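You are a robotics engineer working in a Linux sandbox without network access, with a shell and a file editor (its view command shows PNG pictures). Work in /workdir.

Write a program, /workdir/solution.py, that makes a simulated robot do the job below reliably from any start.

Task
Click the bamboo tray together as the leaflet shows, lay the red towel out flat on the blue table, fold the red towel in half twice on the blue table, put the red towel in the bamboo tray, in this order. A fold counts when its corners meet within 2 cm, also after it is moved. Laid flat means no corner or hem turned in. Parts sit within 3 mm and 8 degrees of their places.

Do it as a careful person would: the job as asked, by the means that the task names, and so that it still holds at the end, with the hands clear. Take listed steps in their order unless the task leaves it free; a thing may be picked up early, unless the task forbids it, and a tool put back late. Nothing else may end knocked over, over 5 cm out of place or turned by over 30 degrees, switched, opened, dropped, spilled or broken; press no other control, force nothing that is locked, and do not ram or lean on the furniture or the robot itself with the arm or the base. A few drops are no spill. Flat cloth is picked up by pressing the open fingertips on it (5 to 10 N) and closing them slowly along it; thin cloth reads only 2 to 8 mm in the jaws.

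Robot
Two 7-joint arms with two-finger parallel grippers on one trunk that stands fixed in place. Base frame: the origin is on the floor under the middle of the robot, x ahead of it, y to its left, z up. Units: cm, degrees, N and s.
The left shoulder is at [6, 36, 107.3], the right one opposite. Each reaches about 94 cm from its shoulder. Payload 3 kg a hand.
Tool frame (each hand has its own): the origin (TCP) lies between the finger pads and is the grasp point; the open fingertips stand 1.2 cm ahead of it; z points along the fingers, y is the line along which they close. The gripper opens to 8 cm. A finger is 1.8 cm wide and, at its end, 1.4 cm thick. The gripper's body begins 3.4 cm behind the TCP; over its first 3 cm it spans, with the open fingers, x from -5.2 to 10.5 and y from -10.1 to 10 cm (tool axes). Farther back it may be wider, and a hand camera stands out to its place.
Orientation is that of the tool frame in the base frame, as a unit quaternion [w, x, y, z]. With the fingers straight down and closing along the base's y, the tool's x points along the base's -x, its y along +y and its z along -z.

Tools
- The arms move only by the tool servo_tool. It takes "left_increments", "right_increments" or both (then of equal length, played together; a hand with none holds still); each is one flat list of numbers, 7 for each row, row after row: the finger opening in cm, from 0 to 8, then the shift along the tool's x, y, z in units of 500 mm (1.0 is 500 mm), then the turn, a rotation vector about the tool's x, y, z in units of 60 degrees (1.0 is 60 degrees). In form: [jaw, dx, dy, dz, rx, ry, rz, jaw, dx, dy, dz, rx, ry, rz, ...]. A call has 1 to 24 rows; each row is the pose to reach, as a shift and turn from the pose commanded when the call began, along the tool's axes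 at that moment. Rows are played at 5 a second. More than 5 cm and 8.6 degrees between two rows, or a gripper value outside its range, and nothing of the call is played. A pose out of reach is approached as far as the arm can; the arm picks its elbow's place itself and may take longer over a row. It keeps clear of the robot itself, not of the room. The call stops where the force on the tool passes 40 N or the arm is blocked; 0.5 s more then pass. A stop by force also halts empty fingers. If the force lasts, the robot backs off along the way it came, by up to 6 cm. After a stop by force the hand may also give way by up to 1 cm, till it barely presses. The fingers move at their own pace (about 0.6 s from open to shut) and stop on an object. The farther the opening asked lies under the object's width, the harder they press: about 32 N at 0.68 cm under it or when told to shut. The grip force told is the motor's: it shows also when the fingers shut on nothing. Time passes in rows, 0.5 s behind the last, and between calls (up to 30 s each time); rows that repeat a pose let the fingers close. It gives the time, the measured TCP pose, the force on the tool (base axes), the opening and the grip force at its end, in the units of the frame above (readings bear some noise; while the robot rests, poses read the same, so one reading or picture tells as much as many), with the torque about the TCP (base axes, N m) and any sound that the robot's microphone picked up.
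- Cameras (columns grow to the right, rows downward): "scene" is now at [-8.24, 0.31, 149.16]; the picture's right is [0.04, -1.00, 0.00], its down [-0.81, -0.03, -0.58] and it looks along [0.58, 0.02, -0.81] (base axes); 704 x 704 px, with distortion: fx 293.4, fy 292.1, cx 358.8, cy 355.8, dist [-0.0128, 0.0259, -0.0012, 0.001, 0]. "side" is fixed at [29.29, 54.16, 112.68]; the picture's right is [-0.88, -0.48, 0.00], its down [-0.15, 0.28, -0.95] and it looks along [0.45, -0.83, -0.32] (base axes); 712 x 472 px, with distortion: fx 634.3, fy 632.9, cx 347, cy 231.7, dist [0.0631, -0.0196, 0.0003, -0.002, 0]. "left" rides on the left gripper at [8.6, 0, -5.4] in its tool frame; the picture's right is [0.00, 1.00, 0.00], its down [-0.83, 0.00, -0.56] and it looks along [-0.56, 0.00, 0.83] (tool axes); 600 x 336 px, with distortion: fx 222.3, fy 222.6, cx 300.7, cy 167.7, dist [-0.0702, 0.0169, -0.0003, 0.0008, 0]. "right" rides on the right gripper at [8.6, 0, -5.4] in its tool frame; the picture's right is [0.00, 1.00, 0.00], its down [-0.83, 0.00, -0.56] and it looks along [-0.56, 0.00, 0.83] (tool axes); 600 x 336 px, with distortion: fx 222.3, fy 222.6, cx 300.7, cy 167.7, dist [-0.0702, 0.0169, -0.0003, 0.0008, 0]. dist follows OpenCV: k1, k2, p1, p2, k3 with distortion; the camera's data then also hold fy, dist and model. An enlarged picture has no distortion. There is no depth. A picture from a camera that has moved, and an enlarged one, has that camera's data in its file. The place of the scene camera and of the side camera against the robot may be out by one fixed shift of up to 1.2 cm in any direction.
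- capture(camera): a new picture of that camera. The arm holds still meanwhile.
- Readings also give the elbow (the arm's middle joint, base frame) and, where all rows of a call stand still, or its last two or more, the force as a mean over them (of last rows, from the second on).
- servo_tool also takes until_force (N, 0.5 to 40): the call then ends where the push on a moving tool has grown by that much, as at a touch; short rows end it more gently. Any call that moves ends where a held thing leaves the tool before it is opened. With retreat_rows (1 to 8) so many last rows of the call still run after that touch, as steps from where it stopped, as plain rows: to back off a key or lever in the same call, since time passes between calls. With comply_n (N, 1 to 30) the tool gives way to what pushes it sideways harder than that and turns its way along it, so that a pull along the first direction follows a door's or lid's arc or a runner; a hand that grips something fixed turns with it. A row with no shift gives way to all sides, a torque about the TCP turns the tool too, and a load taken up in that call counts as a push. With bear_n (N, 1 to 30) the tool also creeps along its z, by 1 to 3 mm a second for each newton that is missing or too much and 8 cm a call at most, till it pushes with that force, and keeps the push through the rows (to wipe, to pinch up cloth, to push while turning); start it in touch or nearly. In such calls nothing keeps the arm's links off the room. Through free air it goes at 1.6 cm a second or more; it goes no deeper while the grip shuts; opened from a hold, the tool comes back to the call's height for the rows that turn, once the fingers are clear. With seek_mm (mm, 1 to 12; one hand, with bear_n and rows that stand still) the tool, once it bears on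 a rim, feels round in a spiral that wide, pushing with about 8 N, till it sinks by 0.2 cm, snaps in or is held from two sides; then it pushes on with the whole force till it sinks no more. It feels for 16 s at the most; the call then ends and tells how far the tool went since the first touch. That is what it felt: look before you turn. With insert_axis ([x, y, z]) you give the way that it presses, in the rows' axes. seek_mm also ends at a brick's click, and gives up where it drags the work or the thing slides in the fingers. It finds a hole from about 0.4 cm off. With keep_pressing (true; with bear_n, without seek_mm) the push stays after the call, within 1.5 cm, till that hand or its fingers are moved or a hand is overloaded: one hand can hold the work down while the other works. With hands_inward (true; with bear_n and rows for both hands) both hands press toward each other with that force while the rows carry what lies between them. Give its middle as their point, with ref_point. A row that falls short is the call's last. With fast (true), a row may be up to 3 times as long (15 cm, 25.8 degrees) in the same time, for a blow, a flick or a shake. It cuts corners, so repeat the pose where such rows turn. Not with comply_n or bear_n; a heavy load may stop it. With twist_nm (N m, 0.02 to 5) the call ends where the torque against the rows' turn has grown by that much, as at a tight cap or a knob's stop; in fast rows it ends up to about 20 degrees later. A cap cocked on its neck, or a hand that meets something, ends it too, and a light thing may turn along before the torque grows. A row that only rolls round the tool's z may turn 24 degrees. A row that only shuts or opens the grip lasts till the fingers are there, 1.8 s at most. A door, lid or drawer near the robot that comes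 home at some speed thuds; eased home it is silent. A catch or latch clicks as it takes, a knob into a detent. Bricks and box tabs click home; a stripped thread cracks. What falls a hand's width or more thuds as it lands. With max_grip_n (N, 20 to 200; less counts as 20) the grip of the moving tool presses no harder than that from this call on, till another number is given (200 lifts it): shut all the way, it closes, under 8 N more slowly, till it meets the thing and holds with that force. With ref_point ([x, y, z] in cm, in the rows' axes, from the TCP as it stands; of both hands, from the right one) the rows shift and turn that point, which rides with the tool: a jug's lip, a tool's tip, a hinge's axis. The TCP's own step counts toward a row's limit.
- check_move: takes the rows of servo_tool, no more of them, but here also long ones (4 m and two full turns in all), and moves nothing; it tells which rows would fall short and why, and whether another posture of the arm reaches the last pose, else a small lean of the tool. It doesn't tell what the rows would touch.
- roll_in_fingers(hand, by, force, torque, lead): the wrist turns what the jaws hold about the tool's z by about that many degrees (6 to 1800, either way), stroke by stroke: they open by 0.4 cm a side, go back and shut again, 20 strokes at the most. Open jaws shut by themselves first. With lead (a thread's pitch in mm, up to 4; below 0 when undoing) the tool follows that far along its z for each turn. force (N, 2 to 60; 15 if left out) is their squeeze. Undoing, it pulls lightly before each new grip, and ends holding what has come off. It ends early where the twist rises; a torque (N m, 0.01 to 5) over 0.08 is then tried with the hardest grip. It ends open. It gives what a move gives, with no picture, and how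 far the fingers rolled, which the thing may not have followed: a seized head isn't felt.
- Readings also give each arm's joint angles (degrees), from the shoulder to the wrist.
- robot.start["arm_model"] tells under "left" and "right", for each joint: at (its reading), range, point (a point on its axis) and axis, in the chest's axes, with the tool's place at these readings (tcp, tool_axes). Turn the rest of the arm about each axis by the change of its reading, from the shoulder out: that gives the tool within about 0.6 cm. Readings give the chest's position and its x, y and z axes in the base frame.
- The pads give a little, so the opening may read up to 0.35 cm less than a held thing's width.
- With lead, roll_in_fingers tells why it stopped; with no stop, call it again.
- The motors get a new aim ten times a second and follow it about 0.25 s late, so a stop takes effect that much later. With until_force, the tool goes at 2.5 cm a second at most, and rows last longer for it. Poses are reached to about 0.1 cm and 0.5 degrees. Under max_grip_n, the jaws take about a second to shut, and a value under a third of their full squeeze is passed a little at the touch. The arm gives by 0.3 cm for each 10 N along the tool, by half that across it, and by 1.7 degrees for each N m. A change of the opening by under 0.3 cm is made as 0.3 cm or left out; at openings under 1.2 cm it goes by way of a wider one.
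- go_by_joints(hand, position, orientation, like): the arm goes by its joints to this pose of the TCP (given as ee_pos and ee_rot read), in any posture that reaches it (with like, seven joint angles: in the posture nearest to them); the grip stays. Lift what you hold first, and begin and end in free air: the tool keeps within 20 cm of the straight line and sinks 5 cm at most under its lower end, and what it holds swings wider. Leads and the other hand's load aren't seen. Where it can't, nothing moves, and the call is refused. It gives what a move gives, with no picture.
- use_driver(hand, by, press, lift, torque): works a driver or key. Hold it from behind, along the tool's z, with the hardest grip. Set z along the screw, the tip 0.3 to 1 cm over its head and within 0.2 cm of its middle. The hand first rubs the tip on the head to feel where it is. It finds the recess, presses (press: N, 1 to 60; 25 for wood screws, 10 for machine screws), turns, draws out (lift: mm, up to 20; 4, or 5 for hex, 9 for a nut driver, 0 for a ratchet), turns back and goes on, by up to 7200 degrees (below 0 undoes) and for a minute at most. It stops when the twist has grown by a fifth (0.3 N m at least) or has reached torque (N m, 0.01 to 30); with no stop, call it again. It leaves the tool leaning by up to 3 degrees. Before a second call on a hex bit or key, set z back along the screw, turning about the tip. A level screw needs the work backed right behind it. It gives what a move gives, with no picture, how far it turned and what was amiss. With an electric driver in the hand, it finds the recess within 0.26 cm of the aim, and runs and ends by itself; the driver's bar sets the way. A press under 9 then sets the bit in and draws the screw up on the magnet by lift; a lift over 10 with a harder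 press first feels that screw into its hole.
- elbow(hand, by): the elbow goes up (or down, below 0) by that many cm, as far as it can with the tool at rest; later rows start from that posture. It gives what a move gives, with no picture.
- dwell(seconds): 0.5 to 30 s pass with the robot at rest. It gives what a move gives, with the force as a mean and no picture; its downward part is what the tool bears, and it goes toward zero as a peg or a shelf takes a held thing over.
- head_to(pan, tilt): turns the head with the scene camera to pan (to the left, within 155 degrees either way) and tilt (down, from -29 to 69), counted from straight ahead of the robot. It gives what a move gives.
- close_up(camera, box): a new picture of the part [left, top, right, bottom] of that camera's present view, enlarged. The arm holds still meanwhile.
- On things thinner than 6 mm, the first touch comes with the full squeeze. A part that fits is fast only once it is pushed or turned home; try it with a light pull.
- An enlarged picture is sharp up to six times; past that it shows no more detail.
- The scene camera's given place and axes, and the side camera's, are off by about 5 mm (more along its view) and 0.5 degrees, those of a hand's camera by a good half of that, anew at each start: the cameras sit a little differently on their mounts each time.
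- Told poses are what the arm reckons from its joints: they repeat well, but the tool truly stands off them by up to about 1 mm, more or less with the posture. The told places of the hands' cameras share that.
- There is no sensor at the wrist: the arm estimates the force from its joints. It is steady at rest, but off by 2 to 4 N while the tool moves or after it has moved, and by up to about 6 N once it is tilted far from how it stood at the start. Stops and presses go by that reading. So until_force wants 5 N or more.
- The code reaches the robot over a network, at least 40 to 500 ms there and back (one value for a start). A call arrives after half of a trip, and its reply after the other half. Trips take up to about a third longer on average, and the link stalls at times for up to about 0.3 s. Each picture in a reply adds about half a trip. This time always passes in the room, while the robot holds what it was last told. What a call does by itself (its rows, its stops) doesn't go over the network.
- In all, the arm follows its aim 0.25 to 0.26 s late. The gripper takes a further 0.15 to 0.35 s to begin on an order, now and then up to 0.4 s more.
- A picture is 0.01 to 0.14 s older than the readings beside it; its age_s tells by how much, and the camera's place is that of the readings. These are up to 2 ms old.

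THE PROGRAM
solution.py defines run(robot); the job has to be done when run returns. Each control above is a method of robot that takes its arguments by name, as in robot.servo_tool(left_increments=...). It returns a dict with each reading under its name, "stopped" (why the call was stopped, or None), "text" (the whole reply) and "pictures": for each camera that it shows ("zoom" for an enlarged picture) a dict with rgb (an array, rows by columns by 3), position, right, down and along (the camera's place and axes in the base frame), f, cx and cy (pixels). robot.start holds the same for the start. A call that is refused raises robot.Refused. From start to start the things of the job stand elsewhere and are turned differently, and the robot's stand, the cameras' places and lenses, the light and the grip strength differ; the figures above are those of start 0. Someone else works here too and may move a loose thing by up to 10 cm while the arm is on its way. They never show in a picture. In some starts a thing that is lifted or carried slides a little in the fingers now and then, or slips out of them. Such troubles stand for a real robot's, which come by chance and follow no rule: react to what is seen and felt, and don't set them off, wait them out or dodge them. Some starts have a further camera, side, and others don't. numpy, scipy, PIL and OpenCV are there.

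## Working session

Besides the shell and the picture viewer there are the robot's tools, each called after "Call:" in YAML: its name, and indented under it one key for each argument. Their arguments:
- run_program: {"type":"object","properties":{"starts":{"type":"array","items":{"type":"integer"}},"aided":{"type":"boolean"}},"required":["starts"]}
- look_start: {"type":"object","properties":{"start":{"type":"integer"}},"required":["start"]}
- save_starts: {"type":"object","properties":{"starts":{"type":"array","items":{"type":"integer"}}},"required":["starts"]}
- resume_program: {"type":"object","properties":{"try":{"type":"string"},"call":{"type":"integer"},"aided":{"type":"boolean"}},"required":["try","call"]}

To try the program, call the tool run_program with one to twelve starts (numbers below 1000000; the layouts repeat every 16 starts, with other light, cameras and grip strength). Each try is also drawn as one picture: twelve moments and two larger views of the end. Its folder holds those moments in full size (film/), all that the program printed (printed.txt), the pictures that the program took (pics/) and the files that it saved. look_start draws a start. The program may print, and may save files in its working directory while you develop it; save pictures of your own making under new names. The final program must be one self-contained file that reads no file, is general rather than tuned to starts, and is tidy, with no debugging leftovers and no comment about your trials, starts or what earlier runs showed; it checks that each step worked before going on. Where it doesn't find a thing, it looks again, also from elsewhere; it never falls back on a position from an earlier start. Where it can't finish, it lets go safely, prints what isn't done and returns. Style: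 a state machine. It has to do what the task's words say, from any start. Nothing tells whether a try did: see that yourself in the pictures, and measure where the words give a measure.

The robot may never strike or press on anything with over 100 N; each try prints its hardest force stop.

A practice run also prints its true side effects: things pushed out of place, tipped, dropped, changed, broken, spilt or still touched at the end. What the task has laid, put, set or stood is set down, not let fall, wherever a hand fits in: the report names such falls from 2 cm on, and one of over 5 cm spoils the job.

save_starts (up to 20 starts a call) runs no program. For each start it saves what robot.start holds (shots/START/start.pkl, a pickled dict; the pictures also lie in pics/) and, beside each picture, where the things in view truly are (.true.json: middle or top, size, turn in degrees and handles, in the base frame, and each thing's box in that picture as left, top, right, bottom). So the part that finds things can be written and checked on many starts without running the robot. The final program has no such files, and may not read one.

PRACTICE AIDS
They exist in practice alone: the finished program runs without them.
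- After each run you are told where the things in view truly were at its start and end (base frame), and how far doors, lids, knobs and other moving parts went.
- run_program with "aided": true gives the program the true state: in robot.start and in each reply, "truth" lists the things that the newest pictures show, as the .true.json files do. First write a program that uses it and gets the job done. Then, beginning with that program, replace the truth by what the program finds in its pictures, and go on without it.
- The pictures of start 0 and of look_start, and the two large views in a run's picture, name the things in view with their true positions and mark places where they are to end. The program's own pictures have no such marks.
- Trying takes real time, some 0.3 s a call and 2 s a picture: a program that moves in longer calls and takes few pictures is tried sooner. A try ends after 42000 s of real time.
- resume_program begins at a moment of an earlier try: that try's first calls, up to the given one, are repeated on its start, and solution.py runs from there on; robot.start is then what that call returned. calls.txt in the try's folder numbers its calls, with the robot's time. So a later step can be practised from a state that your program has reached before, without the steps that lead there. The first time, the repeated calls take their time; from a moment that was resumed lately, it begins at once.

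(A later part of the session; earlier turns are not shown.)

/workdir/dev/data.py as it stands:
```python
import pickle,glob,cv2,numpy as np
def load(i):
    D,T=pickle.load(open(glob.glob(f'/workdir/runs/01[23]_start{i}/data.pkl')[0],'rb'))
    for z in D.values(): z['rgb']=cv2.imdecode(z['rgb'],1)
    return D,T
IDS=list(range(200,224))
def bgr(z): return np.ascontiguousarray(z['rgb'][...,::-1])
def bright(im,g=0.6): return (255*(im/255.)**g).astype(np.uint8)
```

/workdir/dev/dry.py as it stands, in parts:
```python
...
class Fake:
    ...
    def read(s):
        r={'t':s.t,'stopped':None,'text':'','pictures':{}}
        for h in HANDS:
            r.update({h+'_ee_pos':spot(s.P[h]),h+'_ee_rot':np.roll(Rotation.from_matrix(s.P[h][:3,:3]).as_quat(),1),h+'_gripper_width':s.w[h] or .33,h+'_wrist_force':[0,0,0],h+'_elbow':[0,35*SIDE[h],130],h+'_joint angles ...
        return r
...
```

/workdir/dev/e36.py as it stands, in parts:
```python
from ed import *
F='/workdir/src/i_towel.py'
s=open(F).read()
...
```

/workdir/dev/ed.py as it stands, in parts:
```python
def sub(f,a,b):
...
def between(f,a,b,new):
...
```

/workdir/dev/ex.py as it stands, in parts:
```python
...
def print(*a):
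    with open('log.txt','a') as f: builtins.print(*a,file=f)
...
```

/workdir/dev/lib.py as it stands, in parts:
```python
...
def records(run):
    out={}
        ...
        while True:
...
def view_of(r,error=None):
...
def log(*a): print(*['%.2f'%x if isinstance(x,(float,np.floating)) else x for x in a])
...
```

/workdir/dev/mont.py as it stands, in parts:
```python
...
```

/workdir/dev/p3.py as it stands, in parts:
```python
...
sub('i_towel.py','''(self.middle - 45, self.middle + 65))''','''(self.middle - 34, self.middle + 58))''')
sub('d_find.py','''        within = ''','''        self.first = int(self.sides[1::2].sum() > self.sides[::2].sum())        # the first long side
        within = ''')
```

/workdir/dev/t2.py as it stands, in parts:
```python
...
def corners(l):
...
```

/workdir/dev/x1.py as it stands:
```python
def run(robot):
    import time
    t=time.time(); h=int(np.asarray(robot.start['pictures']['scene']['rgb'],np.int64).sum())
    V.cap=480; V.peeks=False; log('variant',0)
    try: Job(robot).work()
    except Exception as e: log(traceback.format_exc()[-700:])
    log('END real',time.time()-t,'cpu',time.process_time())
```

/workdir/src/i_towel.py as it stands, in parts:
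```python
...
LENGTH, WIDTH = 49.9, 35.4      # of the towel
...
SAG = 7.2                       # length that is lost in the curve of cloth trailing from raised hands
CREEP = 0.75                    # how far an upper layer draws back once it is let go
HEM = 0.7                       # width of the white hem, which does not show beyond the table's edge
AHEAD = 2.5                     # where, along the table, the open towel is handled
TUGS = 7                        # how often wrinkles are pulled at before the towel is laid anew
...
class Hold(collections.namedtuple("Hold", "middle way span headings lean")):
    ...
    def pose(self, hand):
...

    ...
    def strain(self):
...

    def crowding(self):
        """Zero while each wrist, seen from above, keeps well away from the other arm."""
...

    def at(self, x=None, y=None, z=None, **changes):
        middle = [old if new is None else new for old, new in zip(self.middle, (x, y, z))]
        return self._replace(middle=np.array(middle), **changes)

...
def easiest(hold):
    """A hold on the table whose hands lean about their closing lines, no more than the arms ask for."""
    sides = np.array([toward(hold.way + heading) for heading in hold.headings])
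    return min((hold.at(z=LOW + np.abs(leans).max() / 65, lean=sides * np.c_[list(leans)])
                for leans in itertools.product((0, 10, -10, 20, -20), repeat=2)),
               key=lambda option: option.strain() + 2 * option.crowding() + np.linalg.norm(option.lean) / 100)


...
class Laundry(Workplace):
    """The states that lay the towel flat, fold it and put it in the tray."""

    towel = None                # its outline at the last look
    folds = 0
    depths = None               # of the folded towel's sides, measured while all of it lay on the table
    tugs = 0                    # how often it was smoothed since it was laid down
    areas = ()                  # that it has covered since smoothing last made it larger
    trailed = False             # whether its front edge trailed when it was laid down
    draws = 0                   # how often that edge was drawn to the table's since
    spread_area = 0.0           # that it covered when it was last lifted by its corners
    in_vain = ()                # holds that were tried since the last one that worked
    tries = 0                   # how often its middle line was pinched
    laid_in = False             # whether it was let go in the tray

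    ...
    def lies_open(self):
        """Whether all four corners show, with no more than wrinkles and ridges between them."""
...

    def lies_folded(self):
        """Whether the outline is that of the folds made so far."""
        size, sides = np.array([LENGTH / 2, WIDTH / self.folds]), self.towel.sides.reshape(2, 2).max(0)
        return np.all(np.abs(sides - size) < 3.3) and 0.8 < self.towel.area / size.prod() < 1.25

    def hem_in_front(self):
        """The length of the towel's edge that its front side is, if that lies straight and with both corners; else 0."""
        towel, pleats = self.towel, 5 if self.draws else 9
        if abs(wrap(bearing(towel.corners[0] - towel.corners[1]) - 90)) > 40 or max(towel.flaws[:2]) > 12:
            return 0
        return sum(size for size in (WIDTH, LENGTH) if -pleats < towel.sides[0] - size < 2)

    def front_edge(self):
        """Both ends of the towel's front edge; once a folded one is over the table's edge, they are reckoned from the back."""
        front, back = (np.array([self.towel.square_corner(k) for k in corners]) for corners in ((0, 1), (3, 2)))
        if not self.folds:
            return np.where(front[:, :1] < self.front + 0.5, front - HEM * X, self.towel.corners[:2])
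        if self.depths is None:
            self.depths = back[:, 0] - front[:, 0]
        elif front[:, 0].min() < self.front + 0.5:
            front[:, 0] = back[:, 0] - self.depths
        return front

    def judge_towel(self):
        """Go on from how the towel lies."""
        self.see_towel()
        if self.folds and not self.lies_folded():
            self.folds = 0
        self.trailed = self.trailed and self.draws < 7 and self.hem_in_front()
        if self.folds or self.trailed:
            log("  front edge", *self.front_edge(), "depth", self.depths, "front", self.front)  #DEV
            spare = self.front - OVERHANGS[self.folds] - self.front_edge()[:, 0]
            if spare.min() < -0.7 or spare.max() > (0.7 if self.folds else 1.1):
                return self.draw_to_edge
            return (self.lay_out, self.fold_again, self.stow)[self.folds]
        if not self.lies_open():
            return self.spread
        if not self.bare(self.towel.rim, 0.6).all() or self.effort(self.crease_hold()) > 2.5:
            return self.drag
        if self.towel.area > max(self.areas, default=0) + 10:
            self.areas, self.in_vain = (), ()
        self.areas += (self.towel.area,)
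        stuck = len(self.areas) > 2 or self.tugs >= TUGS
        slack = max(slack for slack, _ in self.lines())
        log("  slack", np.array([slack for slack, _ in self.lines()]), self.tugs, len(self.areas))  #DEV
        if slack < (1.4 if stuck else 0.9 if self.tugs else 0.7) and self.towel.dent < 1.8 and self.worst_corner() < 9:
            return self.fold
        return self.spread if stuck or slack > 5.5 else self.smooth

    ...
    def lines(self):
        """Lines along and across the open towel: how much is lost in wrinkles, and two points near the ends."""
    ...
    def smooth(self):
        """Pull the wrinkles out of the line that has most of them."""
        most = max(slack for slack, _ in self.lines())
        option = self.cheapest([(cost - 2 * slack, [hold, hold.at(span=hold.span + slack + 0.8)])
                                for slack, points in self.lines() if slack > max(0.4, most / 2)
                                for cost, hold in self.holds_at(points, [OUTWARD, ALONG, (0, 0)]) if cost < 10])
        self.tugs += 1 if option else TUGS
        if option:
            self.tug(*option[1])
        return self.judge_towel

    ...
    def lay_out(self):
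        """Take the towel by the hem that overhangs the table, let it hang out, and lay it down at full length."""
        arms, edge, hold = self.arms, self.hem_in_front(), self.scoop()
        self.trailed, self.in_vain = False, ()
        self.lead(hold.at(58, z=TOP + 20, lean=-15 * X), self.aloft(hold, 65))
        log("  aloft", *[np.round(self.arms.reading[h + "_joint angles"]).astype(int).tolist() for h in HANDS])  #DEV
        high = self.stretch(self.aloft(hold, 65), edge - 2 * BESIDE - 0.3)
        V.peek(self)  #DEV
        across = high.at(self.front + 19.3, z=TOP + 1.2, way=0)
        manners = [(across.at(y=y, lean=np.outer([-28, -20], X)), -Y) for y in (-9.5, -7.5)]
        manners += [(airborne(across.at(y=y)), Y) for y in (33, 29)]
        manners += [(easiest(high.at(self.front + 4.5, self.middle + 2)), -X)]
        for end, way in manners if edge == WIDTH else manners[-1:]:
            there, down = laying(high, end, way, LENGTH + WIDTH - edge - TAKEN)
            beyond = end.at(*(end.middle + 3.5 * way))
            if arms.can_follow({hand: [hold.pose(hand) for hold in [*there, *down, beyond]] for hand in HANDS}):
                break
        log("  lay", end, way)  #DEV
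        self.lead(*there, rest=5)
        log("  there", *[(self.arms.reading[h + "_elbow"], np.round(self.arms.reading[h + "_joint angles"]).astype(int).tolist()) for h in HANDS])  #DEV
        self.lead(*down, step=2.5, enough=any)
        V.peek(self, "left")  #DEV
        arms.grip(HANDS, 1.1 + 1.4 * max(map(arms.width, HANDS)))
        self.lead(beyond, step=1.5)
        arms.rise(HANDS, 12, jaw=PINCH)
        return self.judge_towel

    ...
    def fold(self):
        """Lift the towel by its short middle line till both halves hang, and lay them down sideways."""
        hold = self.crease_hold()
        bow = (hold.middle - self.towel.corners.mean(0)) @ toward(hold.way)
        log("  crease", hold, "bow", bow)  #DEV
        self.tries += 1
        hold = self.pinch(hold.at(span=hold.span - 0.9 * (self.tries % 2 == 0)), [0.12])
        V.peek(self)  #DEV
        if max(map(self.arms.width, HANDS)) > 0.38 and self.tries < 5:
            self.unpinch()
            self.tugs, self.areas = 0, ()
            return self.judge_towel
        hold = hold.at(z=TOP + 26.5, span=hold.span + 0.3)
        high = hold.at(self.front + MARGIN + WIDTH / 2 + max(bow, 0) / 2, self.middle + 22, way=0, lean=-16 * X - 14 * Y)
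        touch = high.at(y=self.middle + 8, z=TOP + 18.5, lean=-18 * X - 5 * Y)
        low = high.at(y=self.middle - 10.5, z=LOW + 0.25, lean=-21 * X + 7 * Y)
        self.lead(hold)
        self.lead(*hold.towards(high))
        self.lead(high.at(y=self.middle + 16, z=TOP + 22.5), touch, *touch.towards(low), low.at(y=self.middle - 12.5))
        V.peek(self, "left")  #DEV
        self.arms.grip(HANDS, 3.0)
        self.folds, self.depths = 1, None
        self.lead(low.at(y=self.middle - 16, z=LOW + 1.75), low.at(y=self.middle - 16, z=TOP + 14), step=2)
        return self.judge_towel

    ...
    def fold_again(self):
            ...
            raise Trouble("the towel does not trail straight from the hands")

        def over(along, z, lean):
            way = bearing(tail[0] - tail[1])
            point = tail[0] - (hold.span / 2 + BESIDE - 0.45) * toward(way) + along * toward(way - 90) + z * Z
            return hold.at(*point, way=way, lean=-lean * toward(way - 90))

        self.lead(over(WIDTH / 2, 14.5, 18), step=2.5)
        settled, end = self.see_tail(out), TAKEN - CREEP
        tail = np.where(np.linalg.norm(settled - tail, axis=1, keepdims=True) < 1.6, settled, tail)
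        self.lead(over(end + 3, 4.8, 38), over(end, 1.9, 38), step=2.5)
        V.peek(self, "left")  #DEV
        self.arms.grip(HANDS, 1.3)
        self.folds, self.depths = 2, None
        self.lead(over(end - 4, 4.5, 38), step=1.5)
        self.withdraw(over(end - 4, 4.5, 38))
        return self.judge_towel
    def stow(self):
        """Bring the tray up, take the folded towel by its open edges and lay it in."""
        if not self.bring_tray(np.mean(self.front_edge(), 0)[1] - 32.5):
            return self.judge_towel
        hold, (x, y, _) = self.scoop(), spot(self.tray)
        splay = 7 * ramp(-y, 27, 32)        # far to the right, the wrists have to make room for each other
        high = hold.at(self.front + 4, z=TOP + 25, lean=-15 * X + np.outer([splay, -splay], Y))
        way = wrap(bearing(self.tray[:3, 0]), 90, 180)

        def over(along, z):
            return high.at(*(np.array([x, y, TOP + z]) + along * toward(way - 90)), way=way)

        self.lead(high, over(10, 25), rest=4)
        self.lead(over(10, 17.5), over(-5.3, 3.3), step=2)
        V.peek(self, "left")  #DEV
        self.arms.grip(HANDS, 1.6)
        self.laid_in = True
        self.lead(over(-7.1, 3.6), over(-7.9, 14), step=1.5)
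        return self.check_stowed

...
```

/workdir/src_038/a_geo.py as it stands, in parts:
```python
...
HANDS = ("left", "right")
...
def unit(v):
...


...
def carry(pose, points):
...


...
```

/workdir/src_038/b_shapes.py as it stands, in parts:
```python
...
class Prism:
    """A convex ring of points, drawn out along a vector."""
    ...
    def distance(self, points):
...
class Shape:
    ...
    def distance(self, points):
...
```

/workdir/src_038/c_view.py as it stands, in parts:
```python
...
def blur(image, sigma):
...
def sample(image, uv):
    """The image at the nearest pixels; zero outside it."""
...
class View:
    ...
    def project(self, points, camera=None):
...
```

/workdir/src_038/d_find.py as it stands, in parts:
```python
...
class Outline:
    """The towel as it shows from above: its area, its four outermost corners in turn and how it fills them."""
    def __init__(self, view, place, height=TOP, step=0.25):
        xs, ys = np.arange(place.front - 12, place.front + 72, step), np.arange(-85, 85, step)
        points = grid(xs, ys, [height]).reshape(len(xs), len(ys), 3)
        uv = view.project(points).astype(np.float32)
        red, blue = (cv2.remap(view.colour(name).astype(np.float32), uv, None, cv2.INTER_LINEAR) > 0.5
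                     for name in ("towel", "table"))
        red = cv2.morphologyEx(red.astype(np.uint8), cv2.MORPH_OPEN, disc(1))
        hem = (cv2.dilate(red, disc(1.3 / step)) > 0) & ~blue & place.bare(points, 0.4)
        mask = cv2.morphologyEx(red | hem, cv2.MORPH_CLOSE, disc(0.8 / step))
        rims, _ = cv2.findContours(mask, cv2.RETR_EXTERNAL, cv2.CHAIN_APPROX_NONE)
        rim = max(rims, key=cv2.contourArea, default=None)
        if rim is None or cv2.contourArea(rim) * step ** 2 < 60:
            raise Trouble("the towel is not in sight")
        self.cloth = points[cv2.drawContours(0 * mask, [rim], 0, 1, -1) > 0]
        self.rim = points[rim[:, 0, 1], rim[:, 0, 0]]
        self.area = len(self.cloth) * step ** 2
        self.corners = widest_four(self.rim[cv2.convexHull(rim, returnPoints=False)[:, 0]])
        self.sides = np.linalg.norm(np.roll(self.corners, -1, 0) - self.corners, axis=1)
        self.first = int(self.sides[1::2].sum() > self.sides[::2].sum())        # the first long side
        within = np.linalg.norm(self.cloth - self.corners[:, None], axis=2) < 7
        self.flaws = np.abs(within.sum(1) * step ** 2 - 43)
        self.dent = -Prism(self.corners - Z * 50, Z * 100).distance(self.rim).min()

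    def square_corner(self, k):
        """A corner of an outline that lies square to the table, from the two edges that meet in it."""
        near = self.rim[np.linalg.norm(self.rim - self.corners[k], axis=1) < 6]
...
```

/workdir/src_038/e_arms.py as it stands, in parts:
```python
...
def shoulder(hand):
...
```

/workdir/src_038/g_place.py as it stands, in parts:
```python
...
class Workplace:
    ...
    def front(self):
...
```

```bash
cd /workdir/dev; cat > g4.py <<'E'
"""g4.py RUN..: which long side has the white hem"""
from lib import *
import re
class P:
    def __init__(s,front): s.front=front
    def bare(s,p,m): return p[...,0]>s.front+m
for r_ in sys.argv[1:]:
  for run in sorted(glob.glob(f'/workdir/runs/{r_}_start*')):
    R=records(run); L=open(run+'/log.txt').read()
    fr=re.findall(r' front (\d[\d.]+)\n',L)
    if not fr: continue
    for m in re.finditer(r'== fold 4 0\n[^\n]*bow (\S+)\n',L,re.S):
        n0=int(re.findall(r'  towel (\d+)',L[:m.start()])[-1]); v=view_of(R[n0])
        a=np.array([t for t in R[n0]['truth'] if t['name']=='red towel'][0]['own_corners'])
        cls=sorted(sorted(range(4),key=lambda k:-a[k,1])[:2],key=lambda k:a[k,0])[0]
        o=Outline(v,P(float(fr[0])))
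        ends=sorted(((o.corners[k]+o.corners[(k+1)%4])/2 for k in (o.first,o.first+2)),key=lambda e:e[0]); way=unit(ends[1]-ends[0])
        c=o.corners.mean(0); u=(o.rim-c)@way; w=(o.rim-c)@np.cross(Z,way)
        out=[]
        for sgn in (-1,1):
            k=(sgn*u>13)&(np.abs(w)<20)
            out+=[np.polyfit(w[k],u[k],2)[0]*-625]
            out+=[np.median(sample(v.red-v.yellow,v.project(o.rim[k]-sgn*way*d))) for d in (0.3,0.6,1.8)]
        print(run[14:17],run[23:],cls,'bow',m[1].rjust(5),' '.join('%5.2f'%x for x in out),'| fit bow %5.2f'%((out[0]+out[4])/2),'white %5.2f'%(out[5]/out[7]-out[1]/out[3]))
E
python3 g4.py 035 038 039
```

```text
035 322 3 bow  0.56  1.60  0.26  0.38  0.89  1.08  0.47  0.66  0.77 | fit bow  1.34 white  0.31
035 324 1 bow -0.52 -1.23  0.63  0.83  0.88 -1.08  0.24  0.35  0.76 | fit bow -1.15 white -0.40
035 327 1 bow -0.56 -1.27  0.61  0.89  0.92 -1.09  0.21  0.31  0.76 | fit bow -1.18 white -0.40
035 329 2 bow -0.75 -1.41  0.61  0.85  0.90 -1.54  0.24  0.34  0.72 | fit bow -1.48 white -0.36
035 330 0 bow  0.69  1.42  0.21  0.29  0.84  1.11  0.42  0.59  0.73 | fit bow  1.27 white  0.34
035 331 1 bow -0.69 -1.33  0.63  0.85  0.88 -0.94  0.22  0.31  0.74 | fit bow -1.13 white -0.42
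035 333 1 bow -0.62 -1.37  0.60  0.80  0.88 -1.03  0.22  0.31  0.72 | fit bow -1.20 white -0.37
035 335 2 bow -0.50 -1.36  0.62  0.80  0.86 -1.23  0.25  0.31  0.68 | fit bow -1.30 white -0.36
035 340 1 bow -0.44 -1.06  0.67  0.84  0.89 -0.97  0.21  0.29  0.73 | fit bow -1.01 white -0.46
035 351 2 bow -0.81 -1.13  0.57  0.82  0.86 -1.34  0.21  0.32  0.71 | fit bow -1.24 white -0.36
038 352 3 bow  0.61  1.48  0.22  0.33  0.83  0.94  0.42  0.51  0.72 | fit bow  1.21 white  0.32
038 353 3 bow  0.54  1.54  0.23  0.33  0.91  0.83  0.46  0.61  0.83 | fit bow  1.19 white  0.30
038 355 3 bow  0.19  1.55  0.24  0.34  0.84  0.30  0.43  0.56  0.75 | fit bow  0.93 white  0.29
038 356 1 bow -0.31 -1.10  0.56  0.89  0.94 -0.84  0.24  0.34  0.77 | fit bow -0.97 white -0.29
038 358 1 bow -0.38 -1.10  0.71  0.85  0.87 -1.05  0.25  0.33  0.70 | fit bow -1.08 white -0.46
038 359 1 bow -0.56 -1.32  0.68  0.86  0.88 -1.26  0.23  0.32  0.75 | fit bow -1.29 white -0.47
038 361 1 bow -0.37 -0.90  0.65  0.82  0.86 -0.96  0.21  0.29  0.71 | fit bow -0.93 white -0.46
038 362 1 bow -0.56 -1.17  0.61  0.79  0.88 -0.80  0.22  0.30  0.69 | fit bow -0.99 white -0.38
038 363 1 bow -0.31 -1.36  0.65  0.85  0.90 -1.17  0.26  0.36  0.72 | fit bow -1.26 white -0.36
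038 365 1 bow -0.31 -1.24  0.66  0.82  0.88 -1.11  0.21  0.30  0.70 | fit bow -1.18 white -0.45
038 366 3 bow  0.51  1.45  0.25  0.36  0.85  0.84  0.46  0.61  0.74 | fit bow  1.14 white  0.33
038 367 1 bow -0.50 -1.14  0.58  0.81  0.88 -1.03  0.24  0.34  0.72 | fit bow -1.09 white -0.33
039 369 3 bow  0.63  1.45  0.24  0.36  0.89  0.91  0.45  0.62  0.76 | fit bow  1.18 white  0.32
039 372 1 bow -0.44 -1.08  0.60  0.87  0.89 -1.38  0.23  0.33  0.74 | fit bow -1.23 white -0.37
039 373 3 bow  0.56  1.56  0.27  0.35  0.91  0.81  0.46  0.65  0.82 | fit bow  1.18 white  0.27
039 374 1 bow -0.40 -1.16  0.65  0.81  0.86 -1.11  0.19  0.27  0.69 | fit bow -1.13 white -0.48
039 375 1 bow -0.41 -0.84  0.59  0.83  0.87 -0.99  0.23  0.33  0.73 | fit bow -0.92 white -0.36
039 376 3 bow  0.50  1.49  0.27  0.40  0.89  1.07  0.45  0.60  0.77 | fit bow  1.28 white  0.27
039 377 1 bow -0.50 -0.98  0.65  0.88  0.91 -0.92  0.22  0.30  0.67 | fit bow -0.95 white -0.39
039 377 1 bow -0.69 -1.12  0.70  0.91  0.90 -1.46  0.21  0.29  0.69 | fit bow -1.29 white -0.48
039 379 1 bow -0.31 -1.35  0.56  0.81  0.88 -0.98  0.26  0.34  0.75 | fit bow -1.16 white -0.30
039 380 3 bow  0.65  1.54  0.34  0.47  0.86  0.71  0.42  0.57  0.72 | fit bow  1.13 white  0.19
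039 381 1 bow -0.56 -1.53  0.70  0.86  0.87 -1.44  0.21  0.30  0.73 | fit bow -1.48 white -0.51
039 383 1 bow -0.19 -0.90  0.53  0.82  0.86 -0.70  0.21  0.30  0.71 | fit bow -0.80 white -0.32
```

```bash
cd /workdir/dev; python3 - <<'E'
from lib import *
import re
class P:
    def __init__(s,front): s.front=front
    def bare(s,p,m): return p[...,0]>s.front+m
for r_ in ('035','038','039'):
  for run in sorted(glob.glob(f'/workdir/runs/{r_}_start*')):
    R=records(run); L=open(run+'/log.txt').read()
    fr=re.findall(r' front (\d[\d.]+)\n',L)
    if not fr: continue
    s=''
    for m in re.finditer(r'== (fold|fold_again) 4 \d\n.*?  towel (\d+) (\S+)',L,re.S):
        if float(m[3])>0.7: continue
        n=int(m[2]); o=Outline(view_of(R[n]),P(float(fr[0]))); a=np.array([t for t in R[n]['truth'] if t['name']=='red towel'][0]['own_corners'])
        q=np.array([o.square_corner(k) for k in range(4)]); d=lambda i,j:np.linalg.norm(a[i]-a[j])
        g=max(d(0,3),d(1,2)) if m[1]=='fold' else max(d(0,1),d(3,2))
        s+=' | %s dep %.1f %.1f len %.1f %.1f area %.2f gap %.1f'%(m[1][-4:],q[3,0]-q[0,0],q[2,0]-q[1,0],q[0,1]-q[1,1],q[3,1]-q[2,1],o.area/LENGTH/WIDTH*(2 if m[1]=='fold' else 4),g)
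    print(run[14:17],run[23:],s)
E
```

```text
035 322  | fold dep 36.5 36.7 len 24.8 25.0 area 1.04 gap 0.8 | gain dep 20.7 18.9 len 24.8 25.6 area 1.15 gap 3.5
035 324  | fold dep 36.9 36.8 len 24.6 24.7 area 1.04 gap 1.0 | gain dep 19.6 19.7 len 25.2 25.2 area 1.13 gap 1.4
035 326 
035 327  | fold dep 36.6 36.8 len 24.7 24.2 area 1.03 gap 1.0 | gain dep 19.9 19.8 len 24.8 25.1 area 1.14 gap 2.3
035 329  | fold dep 36.4 36.4 len 24.6 24.7 area 1.02 gap 1.3 | gain dep 18.8 20.1 len 25.6 24.8 area 1.12 gap 1.9
035 330  | fold dep 36.5 37.0 len 24.8 25.1 area 1.04 gap 1.3 | gain dep 19.0 18.9 len 25.7 25.6 area 1.12 gap 1.9
035 331  | fold dep 36.5 36.9 len 24.4 25.0 area 1.03 gap 2.0 | gain dep 19.5 19.2 len 25.2 25.5 area 1.12 gap 1.9
035 333  | fold dep 37.1 36.8 len 24.8 24.5 area 1.04 gap 1.2 | gain dep 19.5 19.2 len 25.0 25.3 area 1.11 gap 1.8
035 335  | fold dep 36.0 36.2 len 24.5 24.5 area 1.01 gap 1.5 | gain dep 18.8 20.0 len 25.6 25.0 area 1.12 gap 1.7
035 340  | fold dep 36.6 37.0 len 24.9 24.8 area 1.05 gap 1.1 | gain dep 19.4 19.5 len 25.1 25.3 area 1.12 gap 1.7
035 345 
035 351  | fold dep 36.4 36.4 len 24.7 24.9 area 1.02 gap 1.3 | gain dep 19.0 19.7 len 25.2 25.2 area 1.11 gap 1.4
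038 352  | fold dep 36.5 36.6 len 24.5 25.0 area 1.03 gap 0.8 | gain dep 19.0 19.4 len 25.3 25.7 area 1.09 gap 1.0
038 353  | fold dep 36.4 36.5 len 24.9 25.3 area 1.04 gap 0.9 | gain dep 18.8 19.2 len 25.3 25.6 area 1.09 gap 0.9
038 355  | fold dep 36.1 36.2 len 24.5 24.7 area 1.01 gap 0.7 | gain dep 19.0 19.3 len 24.9 25.8 area 1.08 gap 0.7
038 356  | fold dep 36.4 36.9 len 25.0 24.9 area 1.05 gap 0.9 | gain dep 19.1 18.8 len 25.4 25.5 area 1.11 gap 1.2
038 358  | fold dep 36.8 37.0 len 24.8 24.9 area 1.04 gap 1.2 | gain dep 19.7 19.1 len 25.4 25.5 area 1.12 gap 1.9
038 359  | fold dep 36.7 36.6 len 24.7 24.6 area 1.03 gap 1.6 | gain dep 19.5 18.7 len 25.2 25.4 area 1.11 gap 1.8
038 361  | fold dep 36.6 37.0 len 24.5 24.7 area 1.04 gap 1.4 | gain dep 19.7 19.1 len 25.0 25.4 area 1.12 gap 1.9
038 362  | fold dep 37.0 36.7 len 24.6 24.4 area 1.03 gap 1.1 | gain dep 19.5 18.8 len 25.1 25.4 area 1.10 gap 1.6
038 363  | fold dep 37.0 36.8 len 24.3 24.6 area 1.03 gap 1.1 | gain dep 19.6 19.1 len 25.1 25.6 area 1.12 gap 1.8
038 365  | fold dep 37.1 38.0 len 24.5 24.8 area 1.05 gap 1.4 | gain dep 19.8 19.0 len 25.0 25.2 area 1.11 gap 1.9
038 366  | fold dep 36.5 36.6 len 24.7 24.8 area 1.03 gap 1.0 | gain dep 18.9 19.1 len 25.3 25.5 area 1.08 gap 1.1
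038 367  | fold dep 36.6 36.8 len 24.5 24.7 area 1.04 gap 1.4 | gain dep 19.5 19.1 len 25.3 25.6 area 1.13 gap 1.7
039 369  | fold dep 36.4 36.6 len 24.8 24.7 area 1.03 gap 0.8 | gain dep 19.2 18.3 len 25.2 25.5 area 1.08 gap 2.1
039 372  | fold dep 36.7 36.7 len 24.7 25.0 area 1.04 gap 1.3 | gain dep 18.5 18.7 len 25.2 25.2 area 1.08 gap 0.9
039 373  | fold dep 36.5 36.4 len 24.5 25.0 area 1.03 gap 0.9 | gain dep 18.9 18.2 len 25.2 25.7 area 1.08 gap 1.5
039 374  | fold dep 36.8 36.8 len 24.3 24.7 area 1.03 gap 1.2 | gain dep 18.8 18.9 len 24.7 25.4 area 1.08 gap 0.9
039 375  | fold dep 37.3 36.8 len 25.0 24.2 area 1.04 gap 1.6 | gain dep 19.4 18.8 len 25.2 25.2 area 1.10 gap 1.2
039 376  | fold dep 36.4 36.1 len 24.2 25.0 area 1.02 gap 0.8 | gain dep 19.1 18.5 len 25.2 25.5 area 1.09 gap 1.7
039 377  | fold dep 37.6 36.6 len 24.1 24.7 area 1.04 gap 2.4 | gain dep 21.9 21.5 len 23.9 25.5 area 1.26 gap 7.7 | fold dep 36.4 36.6 len 24.6 24.9 area 1.03 gap 1.1
039 378 
039 379  | fold dep 37.0 36.9 len 24.6 24.5 area 1.04 gap 1.2 | gain dep 19.3 18.6 len 25.3 25.3 area 1.10 gap 1.5
039 380  | fold dep 36.5 36.9 len 24.4 25.2 area 1.04 gap 1.0 | gain dep 19.1 18.5 len 25.3 25.5 area 1.09 gap 2.0
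039 381  | fold dep 37.1 37.4 len 24.6 24.7 area 1.05 gap 1.1 | gain dep 19.5 19.2 len 25.1 25.5 area 1.12 gap 1.0
039 383  | fold dep 36.7 36.8 len 24.5 24.5 area 1.02 gap 1.5 | gain dep 18.8 18.8 len 25.2 25.2 area 1.09 gap 1.0
```

```bash
cd /workdir/dev; cp -r ../src ../src_039; python3 - <<'E'
from ed import *
sub('d_find.py','''        self.dent = -Prism(self.corners - Z * 50, Z * 100).distance(self.rim).min()
''','''        self.dent = -Prism(self.corners - Z * 50, Z * 100).distance(self.rim).min()
        redness = blur(red.astype(np.float32), 0.4 / step)[rim[:, 0, 1], rim[:, 0, 0]]
        self.white_side = np.sign(np.cov(redness, self.rim[:, 0])[0, 1])        # 1: the white hem is in front; -1: behind
''')
T='i_towel.py'
sub(T,'''CREEP = 0.75                    # how far an upper layer draws back once it is let go
HEM = 0.7                       # width of the white hem, which does not show beyond the table's edge
''','''HEM = 0.7                       # width of the white hem, which shows badly, and not at all beyond the table's edge
''')
sub(T,'''    def at(self, x=None''','''    def straightness(self):
        """Zero unless a tool lines up with its forearm, where the wrist steers badly."""
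        elbows = [carry(self.pose(hand), -65 * Z) - shoulder(hand) for hand in HANDS]
        return sum(max(0, 1 - np.hypot(x - 30.6, y) / 13) for x, y, _ in elbows)

    def at(self, x=None''')
sub(T,'''               key=lambda option: option.strain() + 2 * option.crowding() + np.linalg.norm(option.lean) / 100)''',
'''               key=lambda option: (option.strain() + 2 * option.crowding() + option.straightness()
                                   + np.linalg.norm(option.lean) / 100))''')
sub(T,'''    tugs = 0   ''','''    white_side = 0              # where its white hem lay before the folds
    tugs = 0   ''')
between(T,'    def lies_folded','    def hem_in_front','''    def slack(self):
        return max(slack for slack, _ in self.lines())

    def lies_folded(self):
        """Whether the outline is that of the folds made so far; layers that miss each other make it deeper."""
        towel, size = self.towel, np.array([LENGTH / 2, WIDTH / self.folds])
        if self.depths is None:
            self.depths = np.array([towel.square_corner(3 - k)[0] - towel.square_corner(k)[0] for k in (0, 1)])
        return (np.all(np.abs(towel.sides.reshape(2, 2).max(0) - size) < 3.3) and 0.8 < towel.area / size.prod() < 1.25
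                and self.depths[0] < size[1] + 1.65 + 0.4 * self.folds)

''')
sub(T,'''        if self.depths is None:
            self.depths = back[:, 0] - front[:, 0]
        elif front[:, 0].min()''','''        if front[:, 0].min()''')
sub(T,'''        self.trailed = self.trailed and self.draws < 7 and self.hem_in_front()
''','''        if self.trailed and (self.draws > 6 or not self.hem_in_front() or self.lies_open() and self.slack() < 2.5):
            self.trailed = False
''')
sub(T,'(0.7 if self.folds else 1.1)','(0.7 if self.folds else 0.9 + 0.25 * self.draws)')
sub(T,'''        stuck = len(self.areas) > 2 or self.tugs >= TUGS
        slack = max(slack for slack, _ in self.lines())
''','''        stuck, slack = len(self.areas) > 2 or self.tugs >= TUGS, self.slack()
''')
sub(T,'most = max(slack for slack, _ in self.lines())','most = self.slack()')
sub(T,'for y in (-9.5, -7.5)','for y in (-8, -6)')
sub(T,'end.middle + 3.5 * way','end.middle + 5.3 * way')
sub(T,'''        self.tries += 1
''','''        self.tries, self.white_side = self.tries + 1, self.towel.white_side
''')
sub(T,'"bow", bow)','"bow", bow, "white", self.towel.white_side)')
sub(T,'TAKEN - CREEP','TAKEN - 0.1 + HEM * self.white_side')
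sub(T,'over(-7.1, 3.6), over(-7.9, 14), step','over(-7.1, 3.6), over(-7.1, 14).at(lean=high.lean + 15 * X), step')
E
python3 build.py final; python3 dry.py q 2>&1 | tail -3
sed -i "s/'white %5.2f'%(out\[5\]\/out\[7\]-out\[1\]\/out\[3\]))/'white %5.2f'%(out[5]\/out[7]-out[1]\/out[3]),o.white_side)/" g4.py; python3 g4.py 033 035 038 039 | awk '{print $3,$NF}' | sort | uniq -c
```

```text
unused [] [] []
unbound []
== draw_to_edge 170
== stow 182
182 {('lay_out', 'left'): (np.float64(6.0), array([28., 25., 79.]), 63), ('lay_out', 'right'): (np.float64(3.7), array([ 28., -21.,  79.]), 55), ('fold_again', 'left'): (np.float64(0.7), array([28., 11., 87.]), 42)}
      1 0 1.0
     22 1 -1.0
      5 2 -1.0
     14 3 1.0
```

```bash
cd /workdir; sed -i 's/V.cap=480/V.cap=800/' dev/x1.py; python3 dev/build.py x1.py
```

```text
(no output)
```

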